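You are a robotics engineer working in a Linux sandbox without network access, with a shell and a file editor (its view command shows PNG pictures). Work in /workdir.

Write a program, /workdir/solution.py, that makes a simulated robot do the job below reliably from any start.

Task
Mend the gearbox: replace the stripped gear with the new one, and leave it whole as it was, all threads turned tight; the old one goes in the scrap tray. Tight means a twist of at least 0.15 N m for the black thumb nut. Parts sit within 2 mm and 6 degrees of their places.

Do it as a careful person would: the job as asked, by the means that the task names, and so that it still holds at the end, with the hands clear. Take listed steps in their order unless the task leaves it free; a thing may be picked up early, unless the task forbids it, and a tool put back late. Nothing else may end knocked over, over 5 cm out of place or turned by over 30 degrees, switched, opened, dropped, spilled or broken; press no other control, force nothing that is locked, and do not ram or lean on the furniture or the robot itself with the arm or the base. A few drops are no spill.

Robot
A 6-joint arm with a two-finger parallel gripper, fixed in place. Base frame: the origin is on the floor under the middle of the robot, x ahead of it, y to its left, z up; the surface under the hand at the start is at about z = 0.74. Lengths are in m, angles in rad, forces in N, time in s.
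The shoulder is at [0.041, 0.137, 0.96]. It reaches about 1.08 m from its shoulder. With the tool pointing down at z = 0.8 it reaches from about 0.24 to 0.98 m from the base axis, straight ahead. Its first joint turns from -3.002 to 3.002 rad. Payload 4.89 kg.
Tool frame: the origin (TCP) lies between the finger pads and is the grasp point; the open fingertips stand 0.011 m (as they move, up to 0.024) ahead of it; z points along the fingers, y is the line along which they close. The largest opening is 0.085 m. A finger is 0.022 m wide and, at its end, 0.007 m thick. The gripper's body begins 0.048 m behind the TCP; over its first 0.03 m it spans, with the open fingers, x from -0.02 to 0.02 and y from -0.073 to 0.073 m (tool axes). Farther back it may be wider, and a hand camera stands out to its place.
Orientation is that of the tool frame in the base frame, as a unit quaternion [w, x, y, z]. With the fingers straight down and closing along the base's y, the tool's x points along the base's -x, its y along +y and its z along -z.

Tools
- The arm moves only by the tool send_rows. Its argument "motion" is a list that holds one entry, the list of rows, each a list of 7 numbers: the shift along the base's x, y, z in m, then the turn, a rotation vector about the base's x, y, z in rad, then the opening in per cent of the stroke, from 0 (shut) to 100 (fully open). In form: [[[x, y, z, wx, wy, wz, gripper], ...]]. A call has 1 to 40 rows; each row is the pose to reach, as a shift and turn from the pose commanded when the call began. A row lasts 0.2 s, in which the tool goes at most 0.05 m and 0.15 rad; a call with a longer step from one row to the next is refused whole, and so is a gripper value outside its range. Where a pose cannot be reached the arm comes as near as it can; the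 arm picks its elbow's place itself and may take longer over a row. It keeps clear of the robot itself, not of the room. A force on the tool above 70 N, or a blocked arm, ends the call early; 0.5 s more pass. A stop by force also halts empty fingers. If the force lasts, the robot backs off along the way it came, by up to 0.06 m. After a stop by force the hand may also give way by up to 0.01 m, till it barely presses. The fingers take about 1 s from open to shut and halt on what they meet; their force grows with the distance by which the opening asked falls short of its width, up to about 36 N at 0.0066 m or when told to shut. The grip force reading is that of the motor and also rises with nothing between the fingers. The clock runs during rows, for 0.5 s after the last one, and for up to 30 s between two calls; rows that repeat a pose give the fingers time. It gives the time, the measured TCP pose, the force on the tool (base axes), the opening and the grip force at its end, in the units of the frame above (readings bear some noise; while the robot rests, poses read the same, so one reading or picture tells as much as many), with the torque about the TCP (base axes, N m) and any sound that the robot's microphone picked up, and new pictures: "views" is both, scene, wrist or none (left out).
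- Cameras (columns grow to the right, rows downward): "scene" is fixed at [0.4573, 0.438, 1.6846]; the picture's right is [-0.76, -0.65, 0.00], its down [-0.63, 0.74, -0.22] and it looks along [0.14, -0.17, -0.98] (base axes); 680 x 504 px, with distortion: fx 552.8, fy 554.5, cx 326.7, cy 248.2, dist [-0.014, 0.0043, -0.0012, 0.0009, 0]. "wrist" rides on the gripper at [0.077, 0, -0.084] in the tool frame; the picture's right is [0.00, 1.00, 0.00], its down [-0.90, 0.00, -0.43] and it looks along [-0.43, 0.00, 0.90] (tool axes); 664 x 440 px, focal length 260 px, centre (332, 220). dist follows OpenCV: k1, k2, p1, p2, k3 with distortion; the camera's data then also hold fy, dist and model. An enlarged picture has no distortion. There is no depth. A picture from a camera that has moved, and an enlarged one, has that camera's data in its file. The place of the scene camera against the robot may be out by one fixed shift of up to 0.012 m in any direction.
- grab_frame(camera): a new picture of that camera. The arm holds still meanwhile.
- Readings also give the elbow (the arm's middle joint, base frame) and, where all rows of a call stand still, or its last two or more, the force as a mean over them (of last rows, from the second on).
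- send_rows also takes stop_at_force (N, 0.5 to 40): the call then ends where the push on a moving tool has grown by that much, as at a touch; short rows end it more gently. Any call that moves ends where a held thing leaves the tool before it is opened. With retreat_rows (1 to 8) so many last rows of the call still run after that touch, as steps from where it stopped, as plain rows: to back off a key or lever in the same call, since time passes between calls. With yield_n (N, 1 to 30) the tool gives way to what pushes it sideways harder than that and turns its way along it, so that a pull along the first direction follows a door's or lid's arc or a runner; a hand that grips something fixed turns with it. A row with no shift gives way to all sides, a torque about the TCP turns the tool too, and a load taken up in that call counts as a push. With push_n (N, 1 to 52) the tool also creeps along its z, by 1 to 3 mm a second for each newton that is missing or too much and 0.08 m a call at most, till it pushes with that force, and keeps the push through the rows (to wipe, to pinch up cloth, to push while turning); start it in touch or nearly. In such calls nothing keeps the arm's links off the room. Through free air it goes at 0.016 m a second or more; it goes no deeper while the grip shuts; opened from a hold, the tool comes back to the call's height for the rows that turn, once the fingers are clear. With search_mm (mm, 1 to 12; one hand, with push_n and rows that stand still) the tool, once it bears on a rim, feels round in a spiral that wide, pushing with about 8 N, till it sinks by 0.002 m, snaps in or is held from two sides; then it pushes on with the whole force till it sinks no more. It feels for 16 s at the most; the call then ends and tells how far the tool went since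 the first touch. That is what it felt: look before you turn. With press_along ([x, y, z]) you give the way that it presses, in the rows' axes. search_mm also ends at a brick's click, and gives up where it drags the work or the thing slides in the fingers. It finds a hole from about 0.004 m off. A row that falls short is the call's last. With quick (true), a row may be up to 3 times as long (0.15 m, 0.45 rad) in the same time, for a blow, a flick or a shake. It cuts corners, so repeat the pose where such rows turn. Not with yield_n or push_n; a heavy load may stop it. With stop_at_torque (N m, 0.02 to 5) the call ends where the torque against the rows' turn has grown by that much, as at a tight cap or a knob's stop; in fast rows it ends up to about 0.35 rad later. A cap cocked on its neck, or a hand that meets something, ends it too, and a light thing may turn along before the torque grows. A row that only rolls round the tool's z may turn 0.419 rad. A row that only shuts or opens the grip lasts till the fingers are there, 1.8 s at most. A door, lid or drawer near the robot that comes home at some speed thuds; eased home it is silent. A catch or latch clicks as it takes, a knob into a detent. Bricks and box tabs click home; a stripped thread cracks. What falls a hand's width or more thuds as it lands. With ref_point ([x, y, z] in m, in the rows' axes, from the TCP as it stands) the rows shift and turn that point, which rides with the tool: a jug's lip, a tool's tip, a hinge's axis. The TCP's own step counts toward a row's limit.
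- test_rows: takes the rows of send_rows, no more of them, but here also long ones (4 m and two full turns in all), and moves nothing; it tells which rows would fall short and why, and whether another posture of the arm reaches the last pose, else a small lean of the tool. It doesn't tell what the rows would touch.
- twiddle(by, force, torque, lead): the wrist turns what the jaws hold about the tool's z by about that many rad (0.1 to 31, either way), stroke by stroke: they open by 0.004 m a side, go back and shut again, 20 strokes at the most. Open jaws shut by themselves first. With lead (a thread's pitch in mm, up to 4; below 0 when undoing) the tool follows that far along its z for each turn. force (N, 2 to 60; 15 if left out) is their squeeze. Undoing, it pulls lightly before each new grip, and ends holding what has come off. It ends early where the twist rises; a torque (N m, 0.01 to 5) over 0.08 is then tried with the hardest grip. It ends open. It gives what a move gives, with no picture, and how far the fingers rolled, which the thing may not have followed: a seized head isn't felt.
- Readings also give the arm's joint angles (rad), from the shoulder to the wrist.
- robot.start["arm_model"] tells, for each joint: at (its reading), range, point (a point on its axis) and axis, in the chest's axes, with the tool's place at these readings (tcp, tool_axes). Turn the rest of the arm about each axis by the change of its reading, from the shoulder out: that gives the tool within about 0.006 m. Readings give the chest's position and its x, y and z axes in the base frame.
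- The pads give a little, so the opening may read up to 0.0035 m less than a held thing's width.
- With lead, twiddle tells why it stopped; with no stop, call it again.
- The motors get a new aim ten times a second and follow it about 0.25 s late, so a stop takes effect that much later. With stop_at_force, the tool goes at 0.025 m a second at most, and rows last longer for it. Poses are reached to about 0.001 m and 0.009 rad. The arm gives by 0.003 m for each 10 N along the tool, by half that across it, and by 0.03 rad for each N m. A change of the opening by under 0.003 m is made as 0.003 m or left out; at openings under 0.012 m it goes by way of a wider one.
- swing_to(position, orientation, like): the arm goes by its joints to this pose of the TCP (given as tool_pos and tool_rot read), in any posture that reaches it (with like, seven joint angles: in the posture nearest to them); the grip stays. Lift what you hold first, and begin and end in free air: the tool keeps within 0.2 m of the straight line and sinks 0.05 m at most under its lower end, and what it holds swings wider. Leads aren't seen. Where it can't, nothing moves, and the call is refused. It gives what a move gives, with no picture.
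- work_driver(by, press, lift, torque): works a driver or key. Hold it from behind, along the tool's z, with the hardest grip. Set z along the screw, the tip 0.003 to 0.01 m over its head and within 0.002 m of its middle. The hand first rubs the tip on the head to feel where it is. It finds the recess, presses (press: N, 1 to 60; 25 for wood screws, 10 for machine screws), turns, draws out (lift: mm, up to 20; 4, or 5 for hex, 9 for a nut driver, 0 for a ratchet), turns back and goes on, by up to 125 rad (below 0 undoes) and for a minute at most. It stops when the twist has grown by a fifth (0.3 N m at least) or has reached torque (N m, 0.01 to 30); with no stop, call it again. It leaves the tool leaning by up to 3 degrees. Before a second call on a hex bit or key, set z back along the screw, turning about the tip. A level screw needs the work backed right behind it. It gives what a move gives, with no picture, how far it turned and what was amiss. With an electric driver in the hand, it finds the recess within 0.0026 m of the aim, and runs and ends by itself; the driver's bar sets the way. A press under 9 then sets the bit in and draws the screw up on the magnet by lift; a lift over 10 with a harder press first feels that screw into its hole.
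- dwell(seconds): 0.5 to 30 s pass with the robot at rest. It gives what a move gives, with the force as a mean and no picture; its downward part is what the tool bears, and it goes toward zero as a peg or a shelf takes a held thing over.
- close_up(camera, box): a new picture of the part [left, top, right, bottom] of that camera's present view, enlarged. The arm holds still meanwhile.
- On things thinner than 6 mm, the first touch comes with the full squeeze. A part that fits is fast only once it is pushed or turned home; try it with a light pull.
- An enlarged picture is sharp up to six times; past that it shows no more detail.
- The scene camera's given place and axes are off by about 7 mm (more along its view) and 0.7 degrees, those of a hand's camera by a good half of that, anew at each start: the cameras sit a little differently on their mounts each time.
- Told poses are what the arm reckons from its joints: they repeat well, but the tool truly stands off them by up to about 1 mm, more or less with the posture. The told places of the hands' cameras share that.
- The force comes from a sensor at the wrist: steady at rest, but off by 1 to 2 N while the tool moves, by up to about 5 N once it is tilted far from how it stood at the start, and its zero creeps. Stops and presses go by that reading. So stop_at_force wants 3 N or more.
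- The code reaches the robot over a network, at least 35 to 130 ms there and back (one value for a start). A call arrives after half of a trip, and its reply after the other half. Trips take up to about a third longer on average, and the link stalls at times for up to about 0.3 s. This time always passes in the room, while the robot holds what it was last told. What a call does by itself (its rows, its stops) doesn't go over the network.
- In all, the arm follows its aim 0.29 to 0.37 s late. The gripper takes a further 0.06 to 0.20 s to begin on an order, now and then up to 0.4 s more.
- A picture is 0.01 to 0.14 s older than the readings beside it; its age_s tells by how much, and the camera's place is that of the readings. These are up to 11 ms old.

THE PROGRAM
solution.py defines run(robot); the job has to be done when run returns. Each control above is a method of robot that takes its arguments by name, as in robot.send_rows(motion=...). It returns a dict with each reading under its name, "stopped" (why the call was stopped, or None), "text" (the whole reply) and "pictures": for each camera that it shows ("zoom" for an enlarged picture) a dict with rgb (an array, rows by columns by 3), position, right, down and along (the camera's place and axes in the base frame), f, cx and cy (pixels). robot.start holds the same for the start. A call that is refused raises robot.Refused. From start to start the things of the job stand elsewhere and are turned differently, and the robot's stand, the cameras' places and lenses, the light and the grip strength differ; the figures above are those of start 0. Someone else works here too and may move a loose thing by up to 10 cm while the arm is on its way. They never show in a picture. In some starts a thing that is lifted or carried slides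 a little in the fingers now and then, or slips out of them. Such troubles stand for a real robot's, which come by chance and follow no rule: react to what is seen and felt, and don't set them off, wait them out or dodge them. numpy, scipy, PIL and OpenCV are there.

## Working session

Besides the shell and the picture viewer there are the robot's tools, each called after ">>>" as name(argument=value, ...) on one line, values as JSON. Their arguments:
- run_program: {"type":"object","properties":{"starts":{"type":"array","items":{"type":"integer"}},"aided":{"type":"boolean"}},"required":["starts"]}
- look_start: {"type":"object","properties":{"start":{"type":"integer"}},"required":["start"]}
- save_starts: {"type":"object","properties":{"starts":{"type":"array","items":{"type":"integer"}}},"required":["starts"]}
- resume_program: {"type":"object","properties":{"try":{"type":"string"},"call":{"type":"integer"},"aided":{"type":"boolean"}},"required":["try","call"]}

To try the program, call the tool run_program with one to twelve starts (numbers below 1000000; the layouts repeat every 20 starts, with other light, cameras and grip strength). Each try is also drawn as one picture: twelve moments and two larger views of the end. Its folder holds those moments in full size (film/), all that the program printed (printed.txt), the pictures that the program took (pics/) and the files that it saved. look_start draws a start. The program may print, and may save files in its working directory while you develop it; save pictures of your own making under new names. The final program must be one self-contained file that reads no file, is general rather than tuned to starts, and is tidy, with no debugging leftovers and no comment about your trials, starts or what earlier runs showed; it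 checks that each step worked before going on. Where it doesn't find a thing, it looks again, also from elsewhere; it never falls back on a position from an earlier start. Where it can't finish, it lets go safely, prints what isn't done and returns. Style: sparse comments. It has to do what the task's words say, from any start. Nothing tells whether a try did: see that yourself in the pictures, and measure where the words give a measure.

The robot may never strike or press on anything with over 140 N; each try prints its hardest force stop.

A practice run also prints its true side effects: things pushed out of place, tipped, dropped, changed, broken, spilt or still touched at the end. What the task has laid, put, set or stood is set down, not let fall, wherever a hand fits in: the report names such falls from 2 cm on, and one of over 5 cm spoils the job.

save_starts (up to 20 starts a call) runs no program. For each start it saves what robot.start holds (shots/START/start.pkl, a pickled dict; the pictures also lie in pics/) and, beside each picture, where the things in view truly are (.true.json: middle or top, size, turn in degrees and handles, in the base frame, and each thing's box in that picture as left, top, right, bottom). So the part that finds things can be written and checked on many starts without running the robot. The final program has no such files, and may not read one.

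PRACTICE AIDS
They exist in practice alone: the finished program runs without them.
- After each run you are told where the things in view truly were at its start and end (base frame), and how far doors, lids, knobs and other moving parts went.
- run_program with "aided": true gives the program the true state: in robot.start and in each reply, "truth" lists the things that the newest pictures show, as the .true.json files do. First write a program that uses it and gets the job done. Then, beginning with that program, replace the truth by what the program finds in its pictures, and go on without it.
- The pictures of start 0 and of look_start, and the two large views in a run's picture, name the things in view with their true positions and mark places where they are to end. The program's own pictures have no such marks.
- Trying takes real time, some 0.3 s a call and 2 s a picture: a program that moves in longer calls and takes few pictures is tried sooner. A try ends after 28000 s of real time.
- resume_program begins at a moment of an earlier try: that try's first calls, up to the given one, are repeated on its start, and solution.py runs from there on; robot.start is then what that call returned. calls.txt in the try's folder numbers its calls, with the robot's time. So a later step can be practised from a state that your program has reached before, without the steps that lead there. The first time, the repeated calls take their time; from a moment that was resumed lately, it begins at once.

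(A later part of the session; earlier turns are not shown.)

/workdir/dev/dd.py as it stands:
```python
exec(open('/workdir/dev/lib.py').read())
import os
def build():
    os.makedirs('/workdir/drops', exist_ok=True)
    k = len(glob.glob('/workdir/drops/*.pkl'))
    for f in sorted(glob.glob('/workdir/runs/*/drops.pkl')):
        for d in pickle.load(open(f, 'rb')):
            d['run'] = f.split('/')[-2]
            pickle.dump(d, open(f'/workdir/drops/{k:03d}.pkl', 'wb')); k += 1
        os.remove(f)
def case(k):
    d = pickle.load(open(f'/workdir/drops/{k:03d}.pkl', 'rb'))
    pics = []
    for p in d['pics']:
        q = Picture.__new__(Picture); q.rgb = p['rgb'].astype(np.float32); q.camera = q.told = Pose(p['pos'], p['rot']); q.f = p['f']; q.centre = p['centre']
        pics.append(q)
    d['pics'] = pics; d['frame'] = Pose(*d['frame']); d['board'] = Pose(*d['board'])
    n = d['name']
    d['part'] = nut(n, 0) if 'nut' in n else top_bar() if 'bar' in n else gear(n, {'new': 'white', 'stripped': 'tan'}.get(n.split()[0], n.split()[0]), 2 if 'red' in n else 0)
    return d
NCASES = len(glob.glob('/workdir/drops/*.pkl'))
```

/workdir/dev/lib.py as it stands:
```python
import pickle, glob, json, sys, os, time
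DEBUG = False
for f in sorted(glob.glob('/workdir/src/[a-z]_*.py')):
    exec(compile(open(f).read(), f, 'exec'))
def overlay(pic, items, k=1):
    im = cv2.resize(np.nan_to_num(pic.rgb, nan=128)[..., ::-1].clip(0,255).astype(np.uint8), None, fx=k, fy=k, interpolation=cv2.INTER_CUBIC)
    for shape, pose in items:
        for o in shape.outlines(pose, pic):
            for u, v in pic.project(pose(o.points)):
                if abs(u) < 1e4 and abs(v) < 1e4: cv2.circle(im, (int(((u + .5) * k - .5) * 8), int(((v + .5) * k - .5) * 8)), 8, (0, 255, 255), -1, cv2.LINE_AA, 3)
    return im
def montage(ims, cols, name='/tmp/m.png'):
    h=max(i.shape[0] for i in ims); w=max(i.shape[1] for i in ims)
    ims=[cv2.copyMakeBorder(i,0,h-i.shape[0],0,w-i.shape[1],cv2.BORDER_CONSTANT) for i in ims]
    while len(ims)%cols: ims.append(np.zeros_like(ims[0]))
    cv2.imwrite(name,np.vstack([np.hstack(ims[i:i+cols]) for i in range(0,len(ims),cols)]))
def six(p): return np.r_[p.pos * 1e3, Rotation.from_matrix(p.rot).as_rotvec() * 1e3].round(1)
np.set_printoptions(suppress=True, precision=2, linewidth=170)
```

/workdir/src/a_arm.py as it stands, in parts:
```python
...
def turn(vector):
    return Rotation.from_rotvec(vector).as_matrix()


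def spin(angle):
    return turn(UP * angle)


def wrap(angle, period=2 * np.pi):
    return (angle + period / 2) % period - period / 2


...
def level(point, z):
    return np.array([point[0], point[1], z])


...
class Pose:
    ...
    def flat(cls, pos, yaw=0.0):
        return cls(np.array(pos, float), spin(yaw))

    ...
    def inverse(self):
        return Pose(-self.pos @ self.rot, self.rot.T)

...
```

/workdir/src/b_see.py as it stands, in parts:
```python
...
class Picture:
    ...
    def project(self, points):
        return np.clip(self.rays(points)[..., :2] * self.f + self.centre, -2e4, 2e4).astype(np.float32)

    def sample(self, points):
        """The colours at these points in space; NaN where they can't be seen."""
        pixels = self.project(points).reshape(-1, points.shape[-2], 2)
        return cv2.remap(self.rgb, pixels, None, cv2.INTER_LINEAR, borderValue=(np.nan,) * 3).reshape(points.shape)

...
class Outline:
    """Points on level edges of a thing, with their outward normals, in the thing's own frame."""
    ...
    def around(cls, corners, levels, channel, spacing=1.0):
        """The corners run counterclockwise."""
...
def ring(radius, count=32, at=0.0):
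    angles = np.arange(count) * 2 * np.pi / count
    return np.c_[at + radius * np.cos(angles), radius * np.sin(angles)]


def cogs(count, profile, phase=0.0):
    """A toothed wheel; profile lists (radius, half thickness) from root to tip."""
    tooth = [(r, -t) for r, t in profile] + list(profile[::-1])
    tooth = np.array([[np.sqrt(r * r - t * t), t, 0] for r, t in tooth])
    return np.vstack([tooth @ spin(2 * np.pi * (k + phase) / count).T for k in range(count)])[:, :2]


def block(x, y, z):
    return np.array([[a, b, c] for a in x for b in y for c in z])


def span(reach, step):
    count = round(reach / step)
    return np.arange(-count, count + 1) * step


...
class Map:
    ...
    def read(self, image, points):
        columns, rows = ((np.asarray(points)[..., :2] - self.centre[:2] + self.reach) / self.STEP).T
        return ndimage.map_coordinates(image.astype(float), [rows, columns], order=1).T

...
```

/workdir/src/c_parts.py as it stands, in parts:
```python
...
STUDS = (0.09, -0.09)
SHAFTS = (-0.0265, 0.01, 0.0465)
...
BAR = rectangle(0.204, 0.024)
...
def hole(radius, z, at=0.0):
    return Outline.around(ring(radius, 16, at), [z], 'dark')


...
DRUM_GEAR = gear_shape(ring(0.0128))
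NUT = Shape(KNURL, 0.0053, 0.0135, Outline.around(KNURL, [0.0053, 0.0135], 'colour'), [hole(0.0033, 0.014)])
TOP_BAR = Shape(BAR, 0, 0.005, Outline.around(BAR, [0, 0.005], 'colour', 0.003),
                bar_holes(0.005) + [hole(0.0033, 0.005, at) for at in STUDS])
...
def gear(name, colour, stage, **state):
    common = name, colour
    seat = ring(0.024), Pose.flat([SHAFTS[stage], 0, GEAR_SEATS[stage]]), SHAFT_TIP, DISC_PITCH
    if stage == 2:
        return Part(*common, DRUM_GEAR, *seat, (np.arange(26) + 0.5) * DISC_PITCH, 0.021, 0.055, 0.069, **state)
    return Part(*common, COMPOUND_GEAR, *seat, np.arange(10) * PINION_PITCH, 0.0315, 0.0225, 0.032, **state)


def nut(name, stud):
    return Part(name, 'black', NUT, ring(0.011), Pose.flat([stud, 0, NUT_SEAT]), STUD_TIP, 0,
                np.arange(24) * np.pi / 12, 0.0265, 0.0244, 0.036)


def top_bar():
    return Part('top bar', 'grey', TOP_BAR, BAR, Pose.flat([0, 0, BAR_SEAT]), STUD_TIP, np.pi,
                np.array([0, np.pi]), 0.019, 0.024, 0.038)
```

View /tmp/m.png

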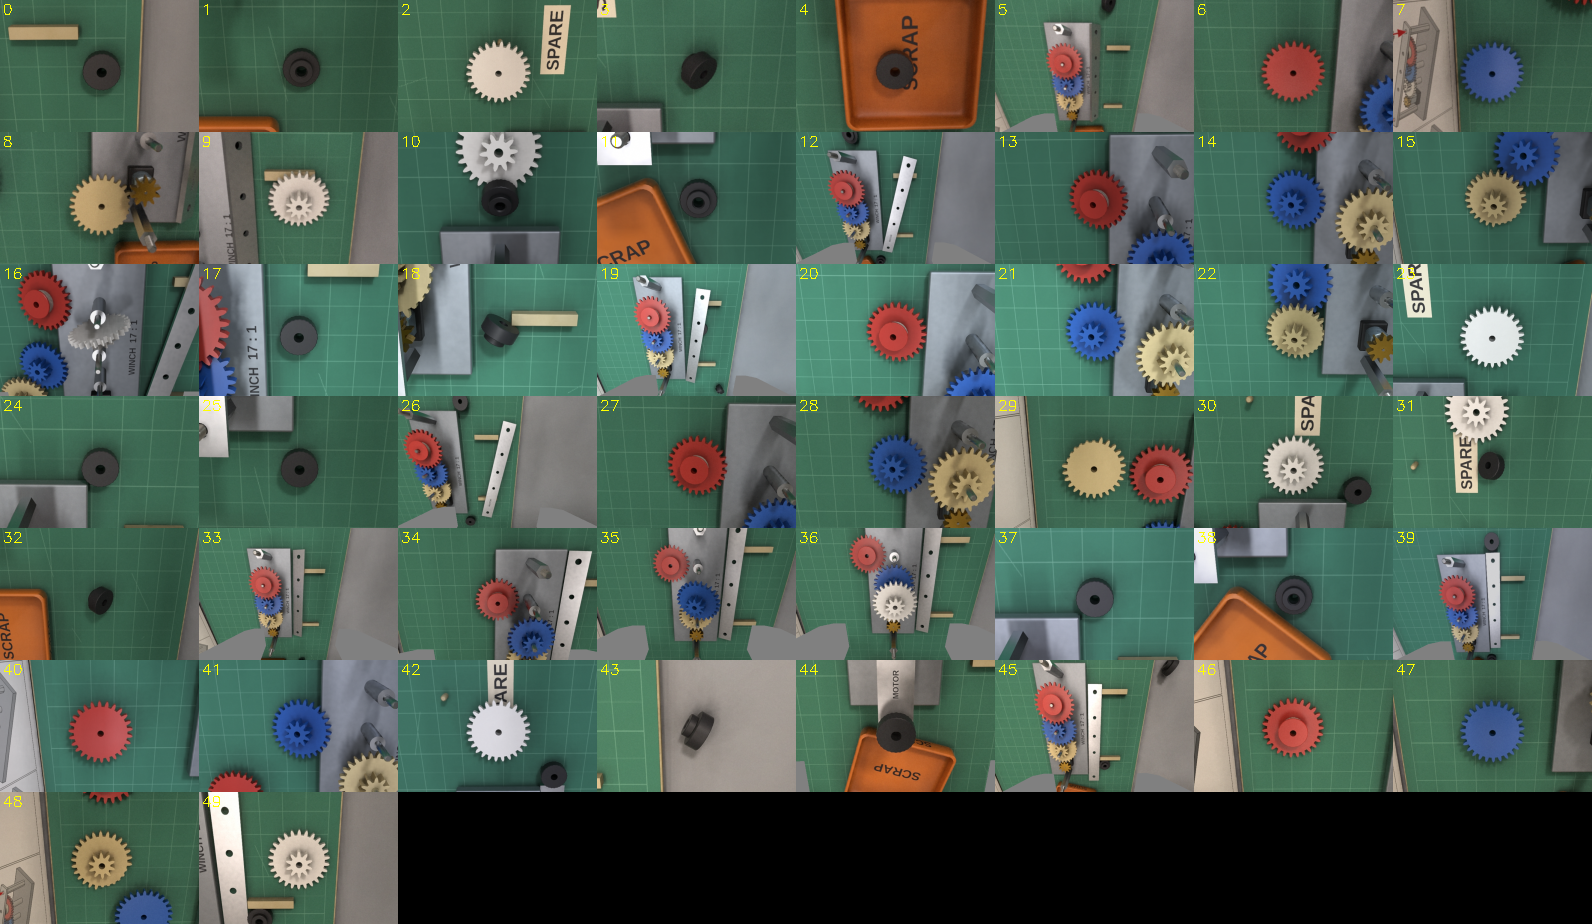

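```bash
cd /workdir; cat > dev/s1.py <<'E'
exec(open('/workdir/dev/dd.py').read())
from scipy.optimize import differential_evolution, minimize
def colours(rgb):
    seen = np.isfinite(rgb).all(-1)
    hue, richness, value = cv2.split(cv2.cvtColor(np.nan_to_num(rgb), cv2.COLOR_RGB2HSV))
    def tinted(middle, spread, least):
        return (np.abs(wrap(hue - middle, 360)) < spread) & (richness > least)
    mat = tinted(148, 27, 0.2)
    value = value / (np.median(value[mat]) if mat.any() else 110)
    return {'seen': seen, 'mat': mat, 'off mat': seen & ~mat, 'red': tinted(0, 13, 0.3), 'orange': tinted(22, 12, 0.55),
            'tan': tinted(38, 16, 0.2) & (richness < 0.55), 'blue': tinted(220, 22, 0.3),
            'white': (richness < 0.22) & (value > 1.25), 'grey': (richness < 0.22) & (value > 0.7),
            'black': seen & ~mat & (richness < 0.4) & (value < 0.85)}
def prism(corners, *levels):
    return np.array([level(p, z) for p in corners for z in levels])
def solids(part):
    if part.shape is NUT: return [prism(ring(0.0123, 12), 0.0053, 0.0135), prism(ring(0.0076, 12), 0, 0.0053)]
    if part.shape is TOP_BAR: return [prism(BAR, 0, 0.005)]
    return [prism(ring(0.026, 16), 0, 0.0055), prism(ring(0.0128 if part.shape is DRUM_GEAR else 0.0105, 12), 0.0055, 0.016)]
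class Sil:
    SHRINK = 3
    def __init__(s, picture, colour):
        s.picture = picture
        m = colours(picture.rgb)
        votes = np.select([m[colour], m['mat'], m['seen']], [1, -1, -0.5], 0).astype(np.float32)
        s.votes = cv2.resize(votes, None, fx=1 / s.SHRINK, fy=1 / s.SHRINK, interpolation=cv2.INTER_AREA)
    def pixels(s, points):
        return (s.picture.project(points) + 0.5) / s.SHRINK - 0.5
    def score(s, solids):
        covered = np.zeros(s.votes.shape, np.uint8)
        for corners in solids:
            cv2.fillConvexPoly(covered, cv2.convexHull(np.round(s.pixels(corners) * 16).astype(np.int32)), 1, shift=4)
        area = cv2.countNonZero(covered)
        return cv2.mean(s.votes, covered)[0] * area, area
def search(pics, part, guess, floor):
    sils = [Sil(p, part.colour) for p in pics]
    body = solids(part); mid = body[0].mean(0); bar = part.shape is TOP_BAR
    def pose_of(x):
        rot = spin(guess.yaw + x[5]) @ turn([x[3], 0, 0]) @ turn([0, x[4], 0]) if bar else spin(x[4]) @ turn([0, x[3], 0])
        return Pose(guess.pos + x[:3] - rot @ mid, rot)
    def cost(x):
        pose = pose_of(x); placed = [pose(b) for b in body]
        low = min(b[:, 2].min() for b in placed) - floor
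        r = np.array([s.score(placed) for s in sils]).sum(0)
        return -r[0] * unit + 0.03 * min(abs(low) / 0.003, 1) + 20 * max(-0.01 - low, 0)
    unit = 1 / sum(s.score([guess(b) for b in body])[1] for s in sils)
    bounds = [(-0.025, 0.025)] * 2 + [(-0.01, 0.09)] + ([(-1.6, 1.6), (-0.2, 0.2), (-0.15, 0.15)] if bar else [(-np.pi, np.pi), (-np.pi / 2, np.pi / 2)])
    r = differential_evolution(cost, bounds, popsize=12, maxiter=70, tol=0.002, polish=False, seed=0, mutation=(0.4, 0.9), recombination=0.8)
    pose = pose_of(r.x)
    v = np.array([s.score([pose(b) for b in body]) for s in sils]).sum(0)
    return pose, v[0] / v[1], r.nfev
def draw(pic, part, pose):
    im = np.nan_to_num(pic.rgb, nan=128)[..., ::-1].clip(0, 255).astype(np.uint8).copy()
    for b in solids(part): cv2.polylines(im, [cv2.convexHull(np.round(pic.project(pose(b))).astype(np.int32))], True, (0, 255, 255), 2)
    return cv2.resize(im, (332, 220), interpolation=cv2.INTER_AREA)
if __name__ == '__main__':
    rng = np.random.default_rng(0)
    for k in [int(a) for a in sys.argv[1:]] or range(NCASES):
        d = case(k); t = d['truth']; part = d['part']; floor = d['frame'].pos[2]
        guess = Pose.flat(level(t['centre'] + rng.uniform(-0.012, 0.012, 3), floor), np.radians(t['yaw']) + 0.05)
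        t0 = time.time(); pose, s, n = search(d['pics'][1:], part, guess, floor)
        c = pose([0, 0, 0.0025 if part.shape is TOP_BAR else 0.007 if part.shape is NUT else 0.008])
        err = (c - t['centre']) * 1e3; tilt = np.degrees(pose.tilt)
        bad = np.abs(err).max() > 2 or min(abs(tilt - t['tilt']), abs(180 - tilt - t['tilt']) if part.shape is TOP_BAR else 99) > 7
        print(k, d['name'][:8], f"s {s:.2f} n {n} {time.time() - t0:.1f}s err {err.round(1)} tilt {tilt:.0f}/{t['tilt']}", 'BAD' if bad else '', flush=True)
E
python3 dev/s1.py
```

```text
0 nut at t s 0.80 n 1320 0.6s err [0.6 0.8 5.8] tilt 140/0 BAD
1 nut at t s 0.75 n 1740 0.7s err [-1.4 -1.3 -2.4] tilt 31/180 BAD
2 new gear s 0.84 n 1260 0.6s err [2.3 0.6 7.7] tilt 18/178 BAD
3 nut at t s 0.89 n 1500 0.6s err [ 0.1 -0.3 -0.1] tilt 52/48 
4 nut at t s 0.67 n 1200 0.5s err [ 0.7 -1.5  2.4] tilt 131/0 BAD
5 top bar s 0.83 n 1944 0.5s err [8.6 1.8 3.2] tilt 16/48 BAD
6 red gear s 0.89 n 1020 0.4s err [0.5 1.9 6.3] tilt 16/180 BAD
7 blue gea s 0.90 n 1140 0.5s err [1.8 0.5 5.8] tilt 15/180 BAD
8 stripped s 0.85 n 900 0.4s err [-1.6  0.   8.9] tilt 4/180 BAD
9 new gear s 0.80 n 1260 0.5s err [-0.3  0.1 -0.3] tilt 12/12 
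10 nut at t s 0.69 n 1320 0.5s err [-0.9 -1.8 -0.2] tilt 156/161 
11 nut at t s 0.46 n 2400 0.9s err [-0.3 -0.9  1.1] tilt 171/180 BAD
12 top bar s 0.90 n 1512 0.5s err [-0.8 -0.9  1.6] tilt 17/1 BAD
13 red gear s 0.87 n 1140 0.5s err [ 0.1 -0.1  0.4] tilt 20/19 
14 blue gea s 0.90 n 960 0.4s err [0.1 0.3 0.4] tilt 18/16 
15 stripped s 0.82 n 1140 0.5s err [-0.1 -1.  -1.1] tilt 9/10 
16 new gear s 0.68 n 2040 0.8s err [ 14.1  31.3 -24.3] tilt 16/94 BAD
17 nut at t s 0.71 n 1560 0.6s err [ 1.5 -0.3  5.7] tilt 139/0 BAD
18 nut at t s 0.45 n 1920 0.6s err [-2.5 -1.6  0.3] tilt 93/90 BAD
19 top bar s 0.87 n 1800 0.5s err [0.6 0.5 1.7] tilt 31/166 BAD
20 red gear s 0.85 n 960 0.4s err [-0.2  0.1 -0.1] tilt 15/13 
21 blue gea s 0.90 n 1080 0.5s err [-0.  -0.5 -1. ] tilt 15/15 
22 stripped s 0.82 n 1080 0.5s err [-0.3 -0.6  0.2] tilt 18/16 
23 new gear s 0.82 n 1500 0.6s err [-2.8  0.   8.8] tilt 22/180 BAD
24 nut at t s 0.76 n 1680 0.7s err [ 0.4 -0.2  6.4] tilt 139/0 BAD
25 nut at t s 0.73 n 1200 0.5s err [-0.1  0.4  3.4] tilt 32/0 BAD
26 top bar s 0.89 n 1728 0.5s err [-0.4  1.6  0.9] tilt 14/3 BAD
27 red gear s 0.86 n 1200 0.5s err [-0.7  1.7  0.1] tilt 13/14 
28 blue gea s 0.88 n 1140 0.4s err [-0.1  0.7  1.2] tilt 24/19 
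29 stripped s 0.87 n 1560 0.6s err [-1.4  2.8  7.8] tilt 17/180 BAD
30 new gear s 0.70 n 1440 0.6s err [-0.7  0.9  1. ] tilt 1/0 
31 nut at t s 0.90 n 1200 0.5s err [ 0.8 -0.2  0.5] tilt 52/48 
32 nut at t s 0.86 n 1620 0.7s err [-0.4  0.3  0.2] tilt 52/48 
33 top bar s 0.63 n 2088 0.6s err [12.7 17.  27.7] tilt 12/157 BAD
34 red gear s 0.84 n 1440 0.6s err [ -0.5  -0.9 -10.8] tilt 173/0 BAD
35 blue gea s 0.88 n 1140 0.5s err [-0.  -0.7 -0.6] tilt 21/22 
36 new gear s 0.69 n 1200 0.5s err [1.2 0.3 1.1] tilt 7/0 
37 nut at t s 0.74 n 1980 0.7s err [ 0.9 -1.6  2.9] tilt 29/0 BAD
38 nut at t s 0.57 n 1860 0.8s err [-0.1  1.  -1.8] tilt 58/180 BAD
39 top bar s 0.81 n 2088 0.7s err [14.4  2.8 29. ] tilt 12/180 BAD
40 red gear s 0.88 n 960 0.5s err [ 1.8 -2.6  7.6] tilt 17/180 BAD
41 blue gea s 0.91 n 1440 0.7s err [0.2 0.2 0.7] tilt 18/16 
42 new gear s 0.80 n 1140 0.5s err [ 0.6 -2.4  1.4] tilt 173/180 BAD
43 nut at t s 0.76 n 1260 0.5s err [-1.1  2.2 -2. ] tilt 167/90 BAD
44 nut at t s 0.92 n 1560 0.5s err [-0.8  0.6 -3.5] tilt 2/0 BAD
45 top bar s 0.80 n 1224 0.4s err [11.8 -5.2 31.7] tilt 17/180 BAD
46 red gear s 0.84 n 960 0.4s err [ 1.  -0.5  0.3] tilt 1/0 
47 blue gea s 0.88 n 1140 0.5s err [-1.4 -0.6  7.4] tilt 17/180 BAD
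48 stripped s 0.80 n 1080 0.5s err [-0.4 -0.2 -0.1] tilt 0/0 
49 new gear s 0.73 n 1020 0.5s err [ 0.  -0.4  0.5] tilt 1/0 
```

```bash
cd /workdir; cat > /tmp/v.py <<'E'
src=open('/workdir/dev/s1.py').read().split("if __name__")[0]; exec(src)
ims=[]
for k in (0,1,11,17,18,43,4,38):
    d=case(k); t=d['truth']
    for p in d['pics'][1:4:2]:
        u,v=p.project(np.array(t['centre'])).astype(int); r=95
        rgb=np.pad(np.nan_to_num(p.rgb),((r,r),(r,r),(0,0)))[v:v+2*r,u:u+2*r]
        m=np.pad(colours(p.rgb)['black'],r)[v:v+2*r,u:u+2*r]
        ims+= [(rgb[...,::-1]*1.8).clip(0,255).astype(np.uint8), np.dstack([m*255]*3).astype(np.uint8)]
montage(ims,8)
E
python3 /tmp/v.py
```

```text
(no output)
```

View /tmp/m.png

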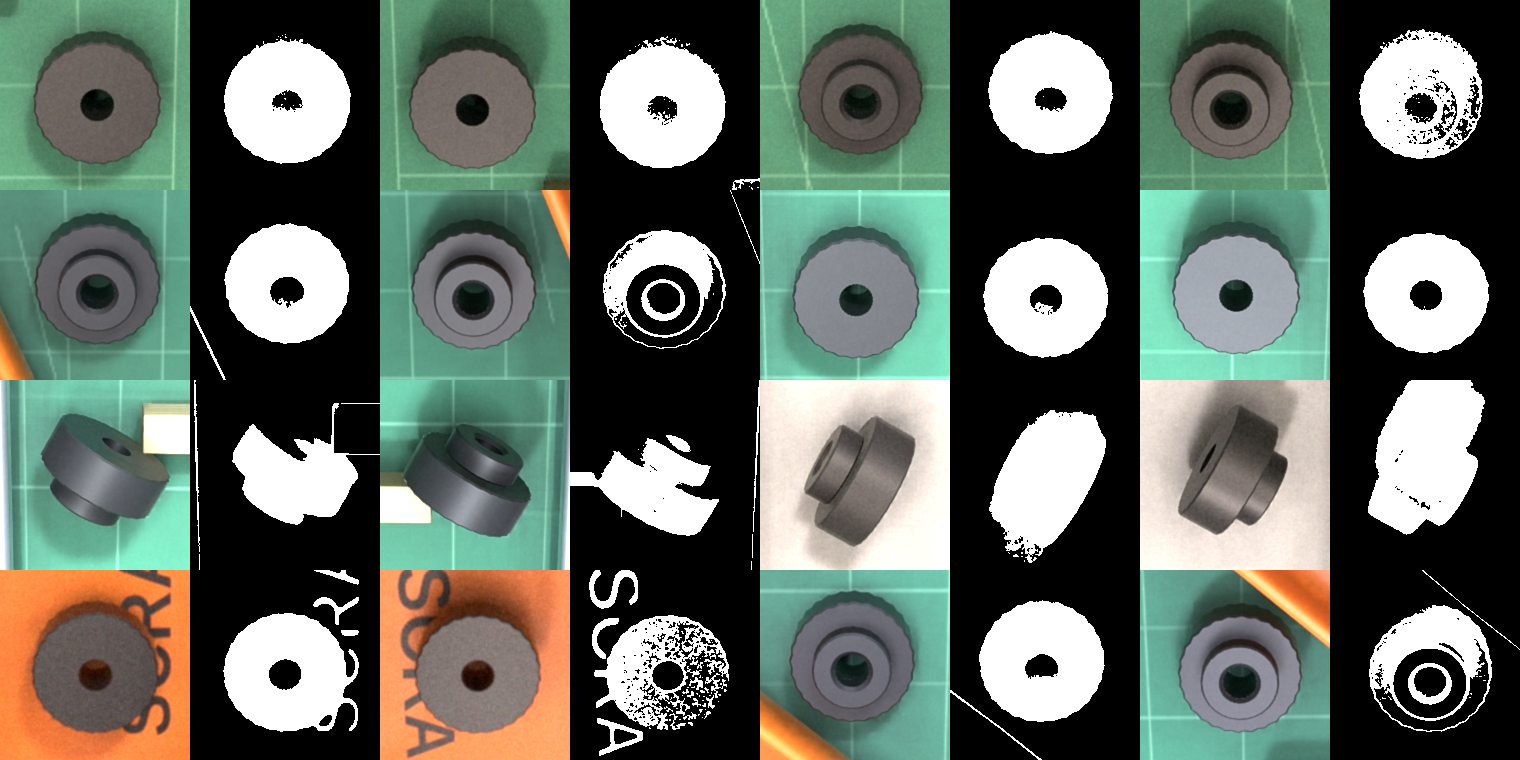

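```bash
cd /workdir; cat > dev/s2.py <<'E'
exec(open('/workdir/dev/s1.py').read().split("if __name__")[0])
import copy
def face(corners, z, channel='colour', spacing=1.0):
    return Outline.around(corners, [z], channel, spacing)
FLANKS = cogs(26, [(0.0231, 0.00135), (0.02762, 0.0006)], phase=0.5)
def faces(part):
    if part.shape is NUT:
        return ([face(ring(0.01235, 24), 0.0135), hole(0.0033, 0.014)],
                [face(ring(0.01235, 24), 0.0053), face(ring(0.0075, 16), 0), hole(0.0033, 0)])
    if part.shape is TOP_BAR:
        return tuple([face(BAR, z, spacing=0.008), Outline(*(np.vstack([getattr(hole(0.003, z, at), f)[::2] for at in SHAFTS + STUDS]) for f in ('points', 'normals')), 'colour')] for z in (0.005, 0))
    return ([face(FLANKS, 0.0055), hole(0.00285, 0.016)] + [face(ring(0.0128, 16), 0.016)] * (part.shape is DRUM_GEAR), [face(FLANKS, 0), hole(0.00285, 0)])
P = dict(n=400, rounds=45, col=1.0, holew=0.5, lim=0.5, base=0.3, cull=0.15, end=0.04)
def search(pics, part, guess, floor, seed=0):
    rng = np.random.default_rng(seed)
    bar = part.shape is TOP_BAR
    logs, votes = [], []
    for p in pics:
        m = colours(p.rgb)
        q = copy.copy(p); q.rgb = np.log(cv2.GaussianBlur(p.rgb, (0, 0), 0.8) + 15); logs.append(q)
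        q = copy.copy(p); q.rgb = cv2.GaussianBlur(np.dstack([np.select([m[part.colour], m['mat'], m['seen']], [1, -1, -0.3], 0)] * 3).astype(np.float32), (0, 0), 3); votes.append(q)
    mid = np.array([0, 0, (part.shape.top + part.shape.bottom) / 2])
    inner = np.vstack([np.c_[s * (block(np.linspace(-0.1, 0.1, 8), (-0.011, 0.011), [0])[:, :2] if bar else ring(part.patch.max(), 10)), np.full(16 if bar else 10, mid[2])] for s in (0.95, 0.55)])
    fs = faces(part)
    def score(pos, rot, blur):
        place = lambda pts: np.einsum('nij,kj->nki', rot, pts - mid, optimize=True) + pos[:, None]
        total = np.zeros(len(pos))
        for side, outlines in zip((1, -1), fs):
            for j, o in enumerate(outlines):
                a, b = place(o.points - blur * o.normals), place(o.points + blur * o.normals)
                for p in logs:
                    vis = side * ((p.camera.pos - pos) * rot[:, :, 2]).sum(1) > 0
                    if not vis.any(): continue
                    change = p.sample(a[vis]) - p.sample(b[vis])
                    change = np.linalg.norm(change, axis=-1) if o.channel == 'colour' else -change.mean(-1) * 1.7
                    total[vis] += (1 if j == 0 else P['holew']) * np.nan_to_num(np.clip(change / P['lim'], -0.3, 1) - P['base']).mean(1)
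        pts = place(inner)
        for v in votes: total += P['col'] * np.nan_to_num(v.sample(pts)[..., 0]).mean(1)
        return total / len(pics) - 30 * np.maximum(floor - 0.01 - pts[..., 2].min(1), 0)
    n = P['n']
    cand = guess.pos + block(span(0.03, 0.003), span(0.03, 0.003), np.arange(-0.004, 0.1, 0.003))
    pos = guess.pos + rng.uniform([-0.02, -0.02, 0], [0.02, 0.02, 0.02], (n, 3)); pos[::4, 2] += rng.uniform(0, 0.08, len(pos[::4]))
    if bar:
        rot = spin(guess.yaw) @ Rotation.from_euler('xz', np.c_[rng.normal(0, 0.4, n), np.pi * rng.integers(0, 2, n)]).as_matrix()
    else:
        tilt = np.where(rng.random(n) < 0.6, np.pi * rng.integers(0, 2, n), rng.uniform(0, np.pi, n))
        rot = Rotation.from_euler('ZYZ', np.c_[rng.uniform(0, 7, n), tilt, rng.uniform(0, 7, n)]).as_matrix()
    arm = np.array([0.015, 0.1, 0.1]) if bar else np.full(3, part.radius)
    for size in np.geomspace(0.005, 0.0002, P['rounds']):
        blur = max(0.0004, min(size, 0.0015))
        step = rng.normal(0, size, (n, 6)) * (rng.random((n, 6)) < 0.5)
        pos = np.r_[pos, pos + step[:, :3]]; rot = np.r_[rot, rot @ turn(1.5 * step[:, 3:] / arm)]
        s = score(pos, rot, blur)
        keep = np.arange(n) + n * (s[n:] > s[:n])
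        keep = keep[np.argsort(-s[keep])]
        c = int(P['cull'] * n); keep[-c:] = keep[:c]
        pos, rot, s = pos[keep], rot[keep], s[keep]
    return Pose(pos[0] - rot[0] @ mid, rot[0]), s[0], 0
def trial(k, seed=0, show=True):
    rng = np.random.default_rng(k + 100 * seed)
    d = case(k); t = d['truth']; part = d['part']; floor = d['frame'].pos[2]
    guess = Pose.flat(level(t['centre'] + rng.uniform(-0.012, 0.012, 3), floor), np.radians(t['yaw']) + 0.05)
    t0 = time.time(); pose, s, n = search(d['pics'][1:], part, guess, floor, seed)
    c = pose([0, 0, 0.0025 if part.shape is TOP_BAR else 0.007 if part.shape is NUT else 0.008])
    err = (c - t['centre']) * 1e3; tilt = np.degrees(pose.tilt)
    bad = np.abs(err).max() > 2 or min(abs(tilt - t['tilt']), abs(180 - tilt - t['tilt']) if part.shape is TOP_BAR else 99) > 7
    if show or bad: print(k, d['name'][:8], f"s {s:.2f} {time.time() - t0:.1f}s err {err.round(1)} tilt {tilt:.0f}/{t['tilt']}", 'BAD' if bad else '', flush=True)
    return bad, s
if __name__ == '__main__':
    from multiprocessing import Pool
    cv2.setNumThreads(1)
    ks = [int(a) for a in sys.argv[1:] if a.isdigit()] or range(NCASES)
    for a in sys.argv[1:]:
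        if '=' in a: P[a.split('=')[0]] = eval(a.split('=')[1])
    with Pool(2) as pool: r = pool.starmap(trial, [(k, 0, 'q' not in sys.argv) for k in ks])
    print('bad', sum(b for b, s in r), 'min good', min(s for b, s in r if not b))
E
OMP_NUM_THREADS=1 python3 dev/s2.py | sort -n
```

```text
0 nut at t s 1.86 1.2s err [-0.3 -0.4  1.3] tilt 1/0 
bad 2 min good 0.8618107121437788
1 nut at t s 1.92 1.3s err [-1.  -0.8  0.1] tilt 177/180 
2 new gear s 1.95 2.4s err [-0.1 -0.2  0.5] tilt 178/178 
3 nut at t s 1.72 1.4s err [ 0.2 -0.4 -0.6] tilt 47/48 
4 nut at t s 1.88 1.2s err [ 0.4 -0.  -0.7] tilt 3/0 
5 top bar s 0.86 2.1s err [-0.1 -0.4 -1.7] tilt 48/48 
6 red gear s 1.86 2.8s err [ 0.1  0.1 -0.9] tilt 180/180 
7 blue gea s 1.87 2.5s err [ 0.1  0.3 -1.2] tilt 180/180 
8 stripped s 1.80 2.3s err [-1.4  0.6 -1. ] tilt 180/180 
9 new gear s 1.92 2.9s err [-0.6  0.1 -1. ] tilt 12/12 
10 nut at t s 1.60 1.3s err [-0.6  0.1 -0.5] tilt 164/161 
11 nut at t s 1.79 1.6s err [-0.7 -0.6 -0.8] tilt 177/180 
12 top bar s 1.92 2.3s err [-0.6 -0.5  0.4] tilt 2/1 
13 red gear s 2.03 3.1s err [-0.  -0.7 -0. ] tilt 18/19 
14 blue gea s 1.91 2.7s err [-0.1 -0.2 -0.8] tilt 15/16 
15 stripped s 1.89 2.8s err [-1.1  0.3 -0.8] tilt 10/10 
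16 new gear s 0.63 2.8s err [ 21.9  17.9 -15.5] tilt 18/94 BAD
17 nut at t s 1.89 1.1s err [-0.6  0.4  0.5] tilt 4/0 
18 nut at t s 1.07 1.4s err [-0.7  0.1  0.1] tilt 89/90 
19 top bar s 1.84 2.2s err [-0.   0.3  0.1] tilt 13/166 
20 red gear s 2.05 3.0s err [-0.2 -0.2 -0.6] tilt 13/13 
21 blue gea s 1.93 2.8s err [ 0.3 -0.2 -0.6] tilt 15/15 
22 stripped s 1.87 2.8s err [-1.8  0.3 -0.5] tilt 16/16 
23 new gear s 1.95 2.8s err [0.  0.7 0. ] tilt 180/180 
24 nut at t s 1.91 1.2s err [-0.7  0.8  1. ] tilt 0/0 
25 nut at t s 1.87 1.2s err [-0.8  0.9  1.1] tilt 2/0 
26 top bar s 1.92 2.4s err [-0.4  1.  -0.1] tilt 4/3 
27 red gear s 2.04 3.2s err [-0.3  1.1 -0.1] tilt 13/14 
28 blue gea s 1.85 2.9s err [-0.5  0.6 -0.3] tilt 19/19 
29 stripped s 1.87 2.7s err [-0.  -0.   0.5] tilt 180/180 
30 new gear s 1.92 2.8s err [-0.7  1.  -0.3] tilt 0/0 
31 nut at t s 1.91 1.0s err [ 0.6 -0.6 -0.2] tilt 47/48 
32 nut at t s 1.72 1.1s err [-0.3  0.3  0. ] tilt 47/48 
33 top bar s 1.67 2.1s err [ 0.8 -0.7  0.2] tilt 22/157 
34 red gear s 1.93 2.5s err [ 0.1 -0.4 -1.1] tilt 0/0 
35 blue gea s 1.31 2.8s err [ -1.4  -4.4 -10.3] tilt 159/22 BAD
36 new gear s 1.73 2.6s err [ 0.1  0.  -0.8] tilt 0/0 
37 nut at t s 1.90 1.2s err [ 0.8 -0.9  1.2] tilt 2/0 
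38 nut at t s 1.77 1.4s err [ 0.4 -1.2  0. ] tilt 177/180 
39 top bar s 1.87 2.0s err [ 0.6 -0.2  1.6] tilt 2/180 
40 red gear s 1.94 2.4s err [ 0.4 -1.1  0.9] tilt 180/180 
41 blue gea s 1.88 2.5s err [ 0.4 -0.2  0.2] tilt 15/16 
42 new gear s 1.94 2.5s err [ 0.4 -1.2  0.3] tilt 180/180 
43 nut at t s 1.42 1.2s err [ 0.5  0.1 -0.2] tilt 90/90 
44 nut at t s 1.90 1.1s err [-0.2  0.3  0.6] tilt 2/0 
45 top bar s 1.93 2.1s err [0.1 0.3 1.4] tilt 1/180 
46 red gear s 2.10 3.1s err [ 0.7 -0.6 -0.5] tilt 0/0 
47 blue gea s 1.90 2.8s err [ 0.4 -0.7  0.4] tilt 180/180 
48 stripped s 1.88 2.7s err [-1.3  0.6 -0.7] tilt 0/0 
49 new gear s 1.96 2.5s err [-0.2 -0.4 -0.2] tilt 1/0 
```

```bash
cd /workdir; cat > /tmp/v.py <<'E'
exec(open('/workdir/dev/s2.py').read().split("\nif __name__")[0])
from multiprocessing import Pool
cv2.setNumThreads(1)
def false(k, name):
    d=case(k); t=d['truth']; floor=d['frame'].pos[2]
    part={'nut':nut('n',0),'bar':top_bar()}.get(name) or gear('g',name,2 if name=='red' else 0)
    guess=Pose.flat(level(t['centre'],floor), d['frame'].yaw)
    pose,s,_=search(d['pics'][1:],part,guess,floor)
    return k,name,round(s,2),(d['frame'].inverse()(pose.pos)*1e3).round().astype(int).tolist(),round(np.degrees(pose.tilt))
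jobs=[(k,n) for k in (8,13,14,22,34,35,2,23,4) for n in ('nut','white','tan')]+[(k,'bar') for k in (35,36,13,16)]
with Pool(2) as pool:
    for r in pool.starmap(false,jobs): print(r)
E
OMP_NUM_THREADS=1 python3 /tmp/v.py; OMP_NUM_THREADS=1 python3 dev/s2.py n=1000 16 35 5 18 43 36
```

```text
(8, 'nut', np.float64(0.71), [-58, -3, 13], 151)
(8, 'white', np.float64(0.55), [-82, 33, 28], 180)
(8, 'tan', np.float64(1.8), [-82, 33, 28], 180)
(13, 'nut', np.float64(0.42), [35, 12, 58], 130)
(13, 'white', np.float64(0.65), [49, 50, 9], 19)
(13, 'tan', np.float64(0.66), [49, 50, 9], 19)
(14, 'nut', np.float64(0.09), [-21, 63, 23], 159)
(14, 'white', np.float64(0.61), [-21, 59, 7], 15)
(14, 'tan', np.float64(0.61), [-21, 59, 7], 15)
(22, 'nut', np.float64(0.3), [-66, 69, 23], 162)
(22, 'white', np.float64(0.61), [-62, 66, 7], 16)
(22, 'tan', np.float64(1.88), [-62, 66, 7], 16)
(34, 'nut', np.float64(0.65), [46, 3, 38], 147)
(34, 'white', np.float64(0.55), [45, 39, 11], 0)
(34, 'tan', np.float64(0.56), [45, 39, 11], 0)
(35, 'nut', np.float64(0.01), [-27, 0, 58], 163)
(35, 'white', np.float64(0.39), [-4, 37, 20], 96)
(35, 'tan', np.float64(0.8), [-27, 0, 42], 1)
(2, 'nut', np.float64(-0.17), [161, 71, 17], 112)
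(2, 'white', np.float64(1.95), [171, 46, 17], 178)
(2, 'tan', np.float64(0.73), [171, 46, 17], 178)
(23, 'nut', np.float64(-0.18), [151, -94, 19], 114)
(23, 'white', np.float64(1.96), [151, -68, 16], 180)
(23, 'tan', np.float64(0.72), [151, -68, 16], 180)
(4, 'nut', np.float64(1.87), [-187, -17, 4], 3)
(4, 'white', np.float64(-0.11), [-183, -11, 5], 29)
(4, 'tan', np.float64(-0.11), [-183, -10, 5], 29)
(35, 'bar', np.float64(0.59), [-2, -29, 8], 1)
(36, 'bar', np.float64(0.9), [1, -28, 12], 17)
(13, 'bar', np.float64(0.51), [32, 28, 9], 9)
(16, 'bar', np.float64(0.76), [23, 12, 18], 10)
16 new gear s 0.77 7.4s err [ 21.   17.5 -16.6] tilt 137/94 BAD
35 blue gea s 1.75 7.6s err [-0.1 -0.7 -0.2] tilt 22/22 
18 nut at t s 1.07 3.3s err [-0.6  0.  -0.3] tilt 90/90 
5 top bar s 0.86 5.7s err [-0.  -0.4 -1.7] tilt 49/48 
43 nut at t s 1.42 3.4s err [ 0.6 -0.  -0.2] tilt 90/90 
36 new gear s 1.75 7.0s err [ 0.1 -0.  -0.7] tilt 0/0 
bad 1 min good 0.8622114304453135
```

```bash
cd /workdir; cat > /tmp/v2.py <<'E'
exec(open('/workdir/dev/s2.py').read().split("\nif __name__")[0])
ims=[]
for k in (5,12,19,26,33,39,45):
    d=case(k); t=d['truth']; floor=d['frame'].pos[2]; part=d['part']
    guess=Pose.flat(level(t['centre'],floor), np.radians(t['yaw']))
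    pose,s,_=search(d['pics'][1:],part,guess,floor)
    g=np.stack(np.meshgrid(np.linspace(-0.102,0.102,409),np.linspace(-0.012,0.012,49),[0.005]),-1)[:,:,0]
    for p in d['pics'][1:4]:
        ims.append(np.nan_to_num(p.sample(pose(g)))[...,::-1].clip(0,255).astype(np.uint8))
montage(ims,3)
E
OMP_NUM_THREADS=1 python3 /tmp/v2.py
```

```text
(no output)
```

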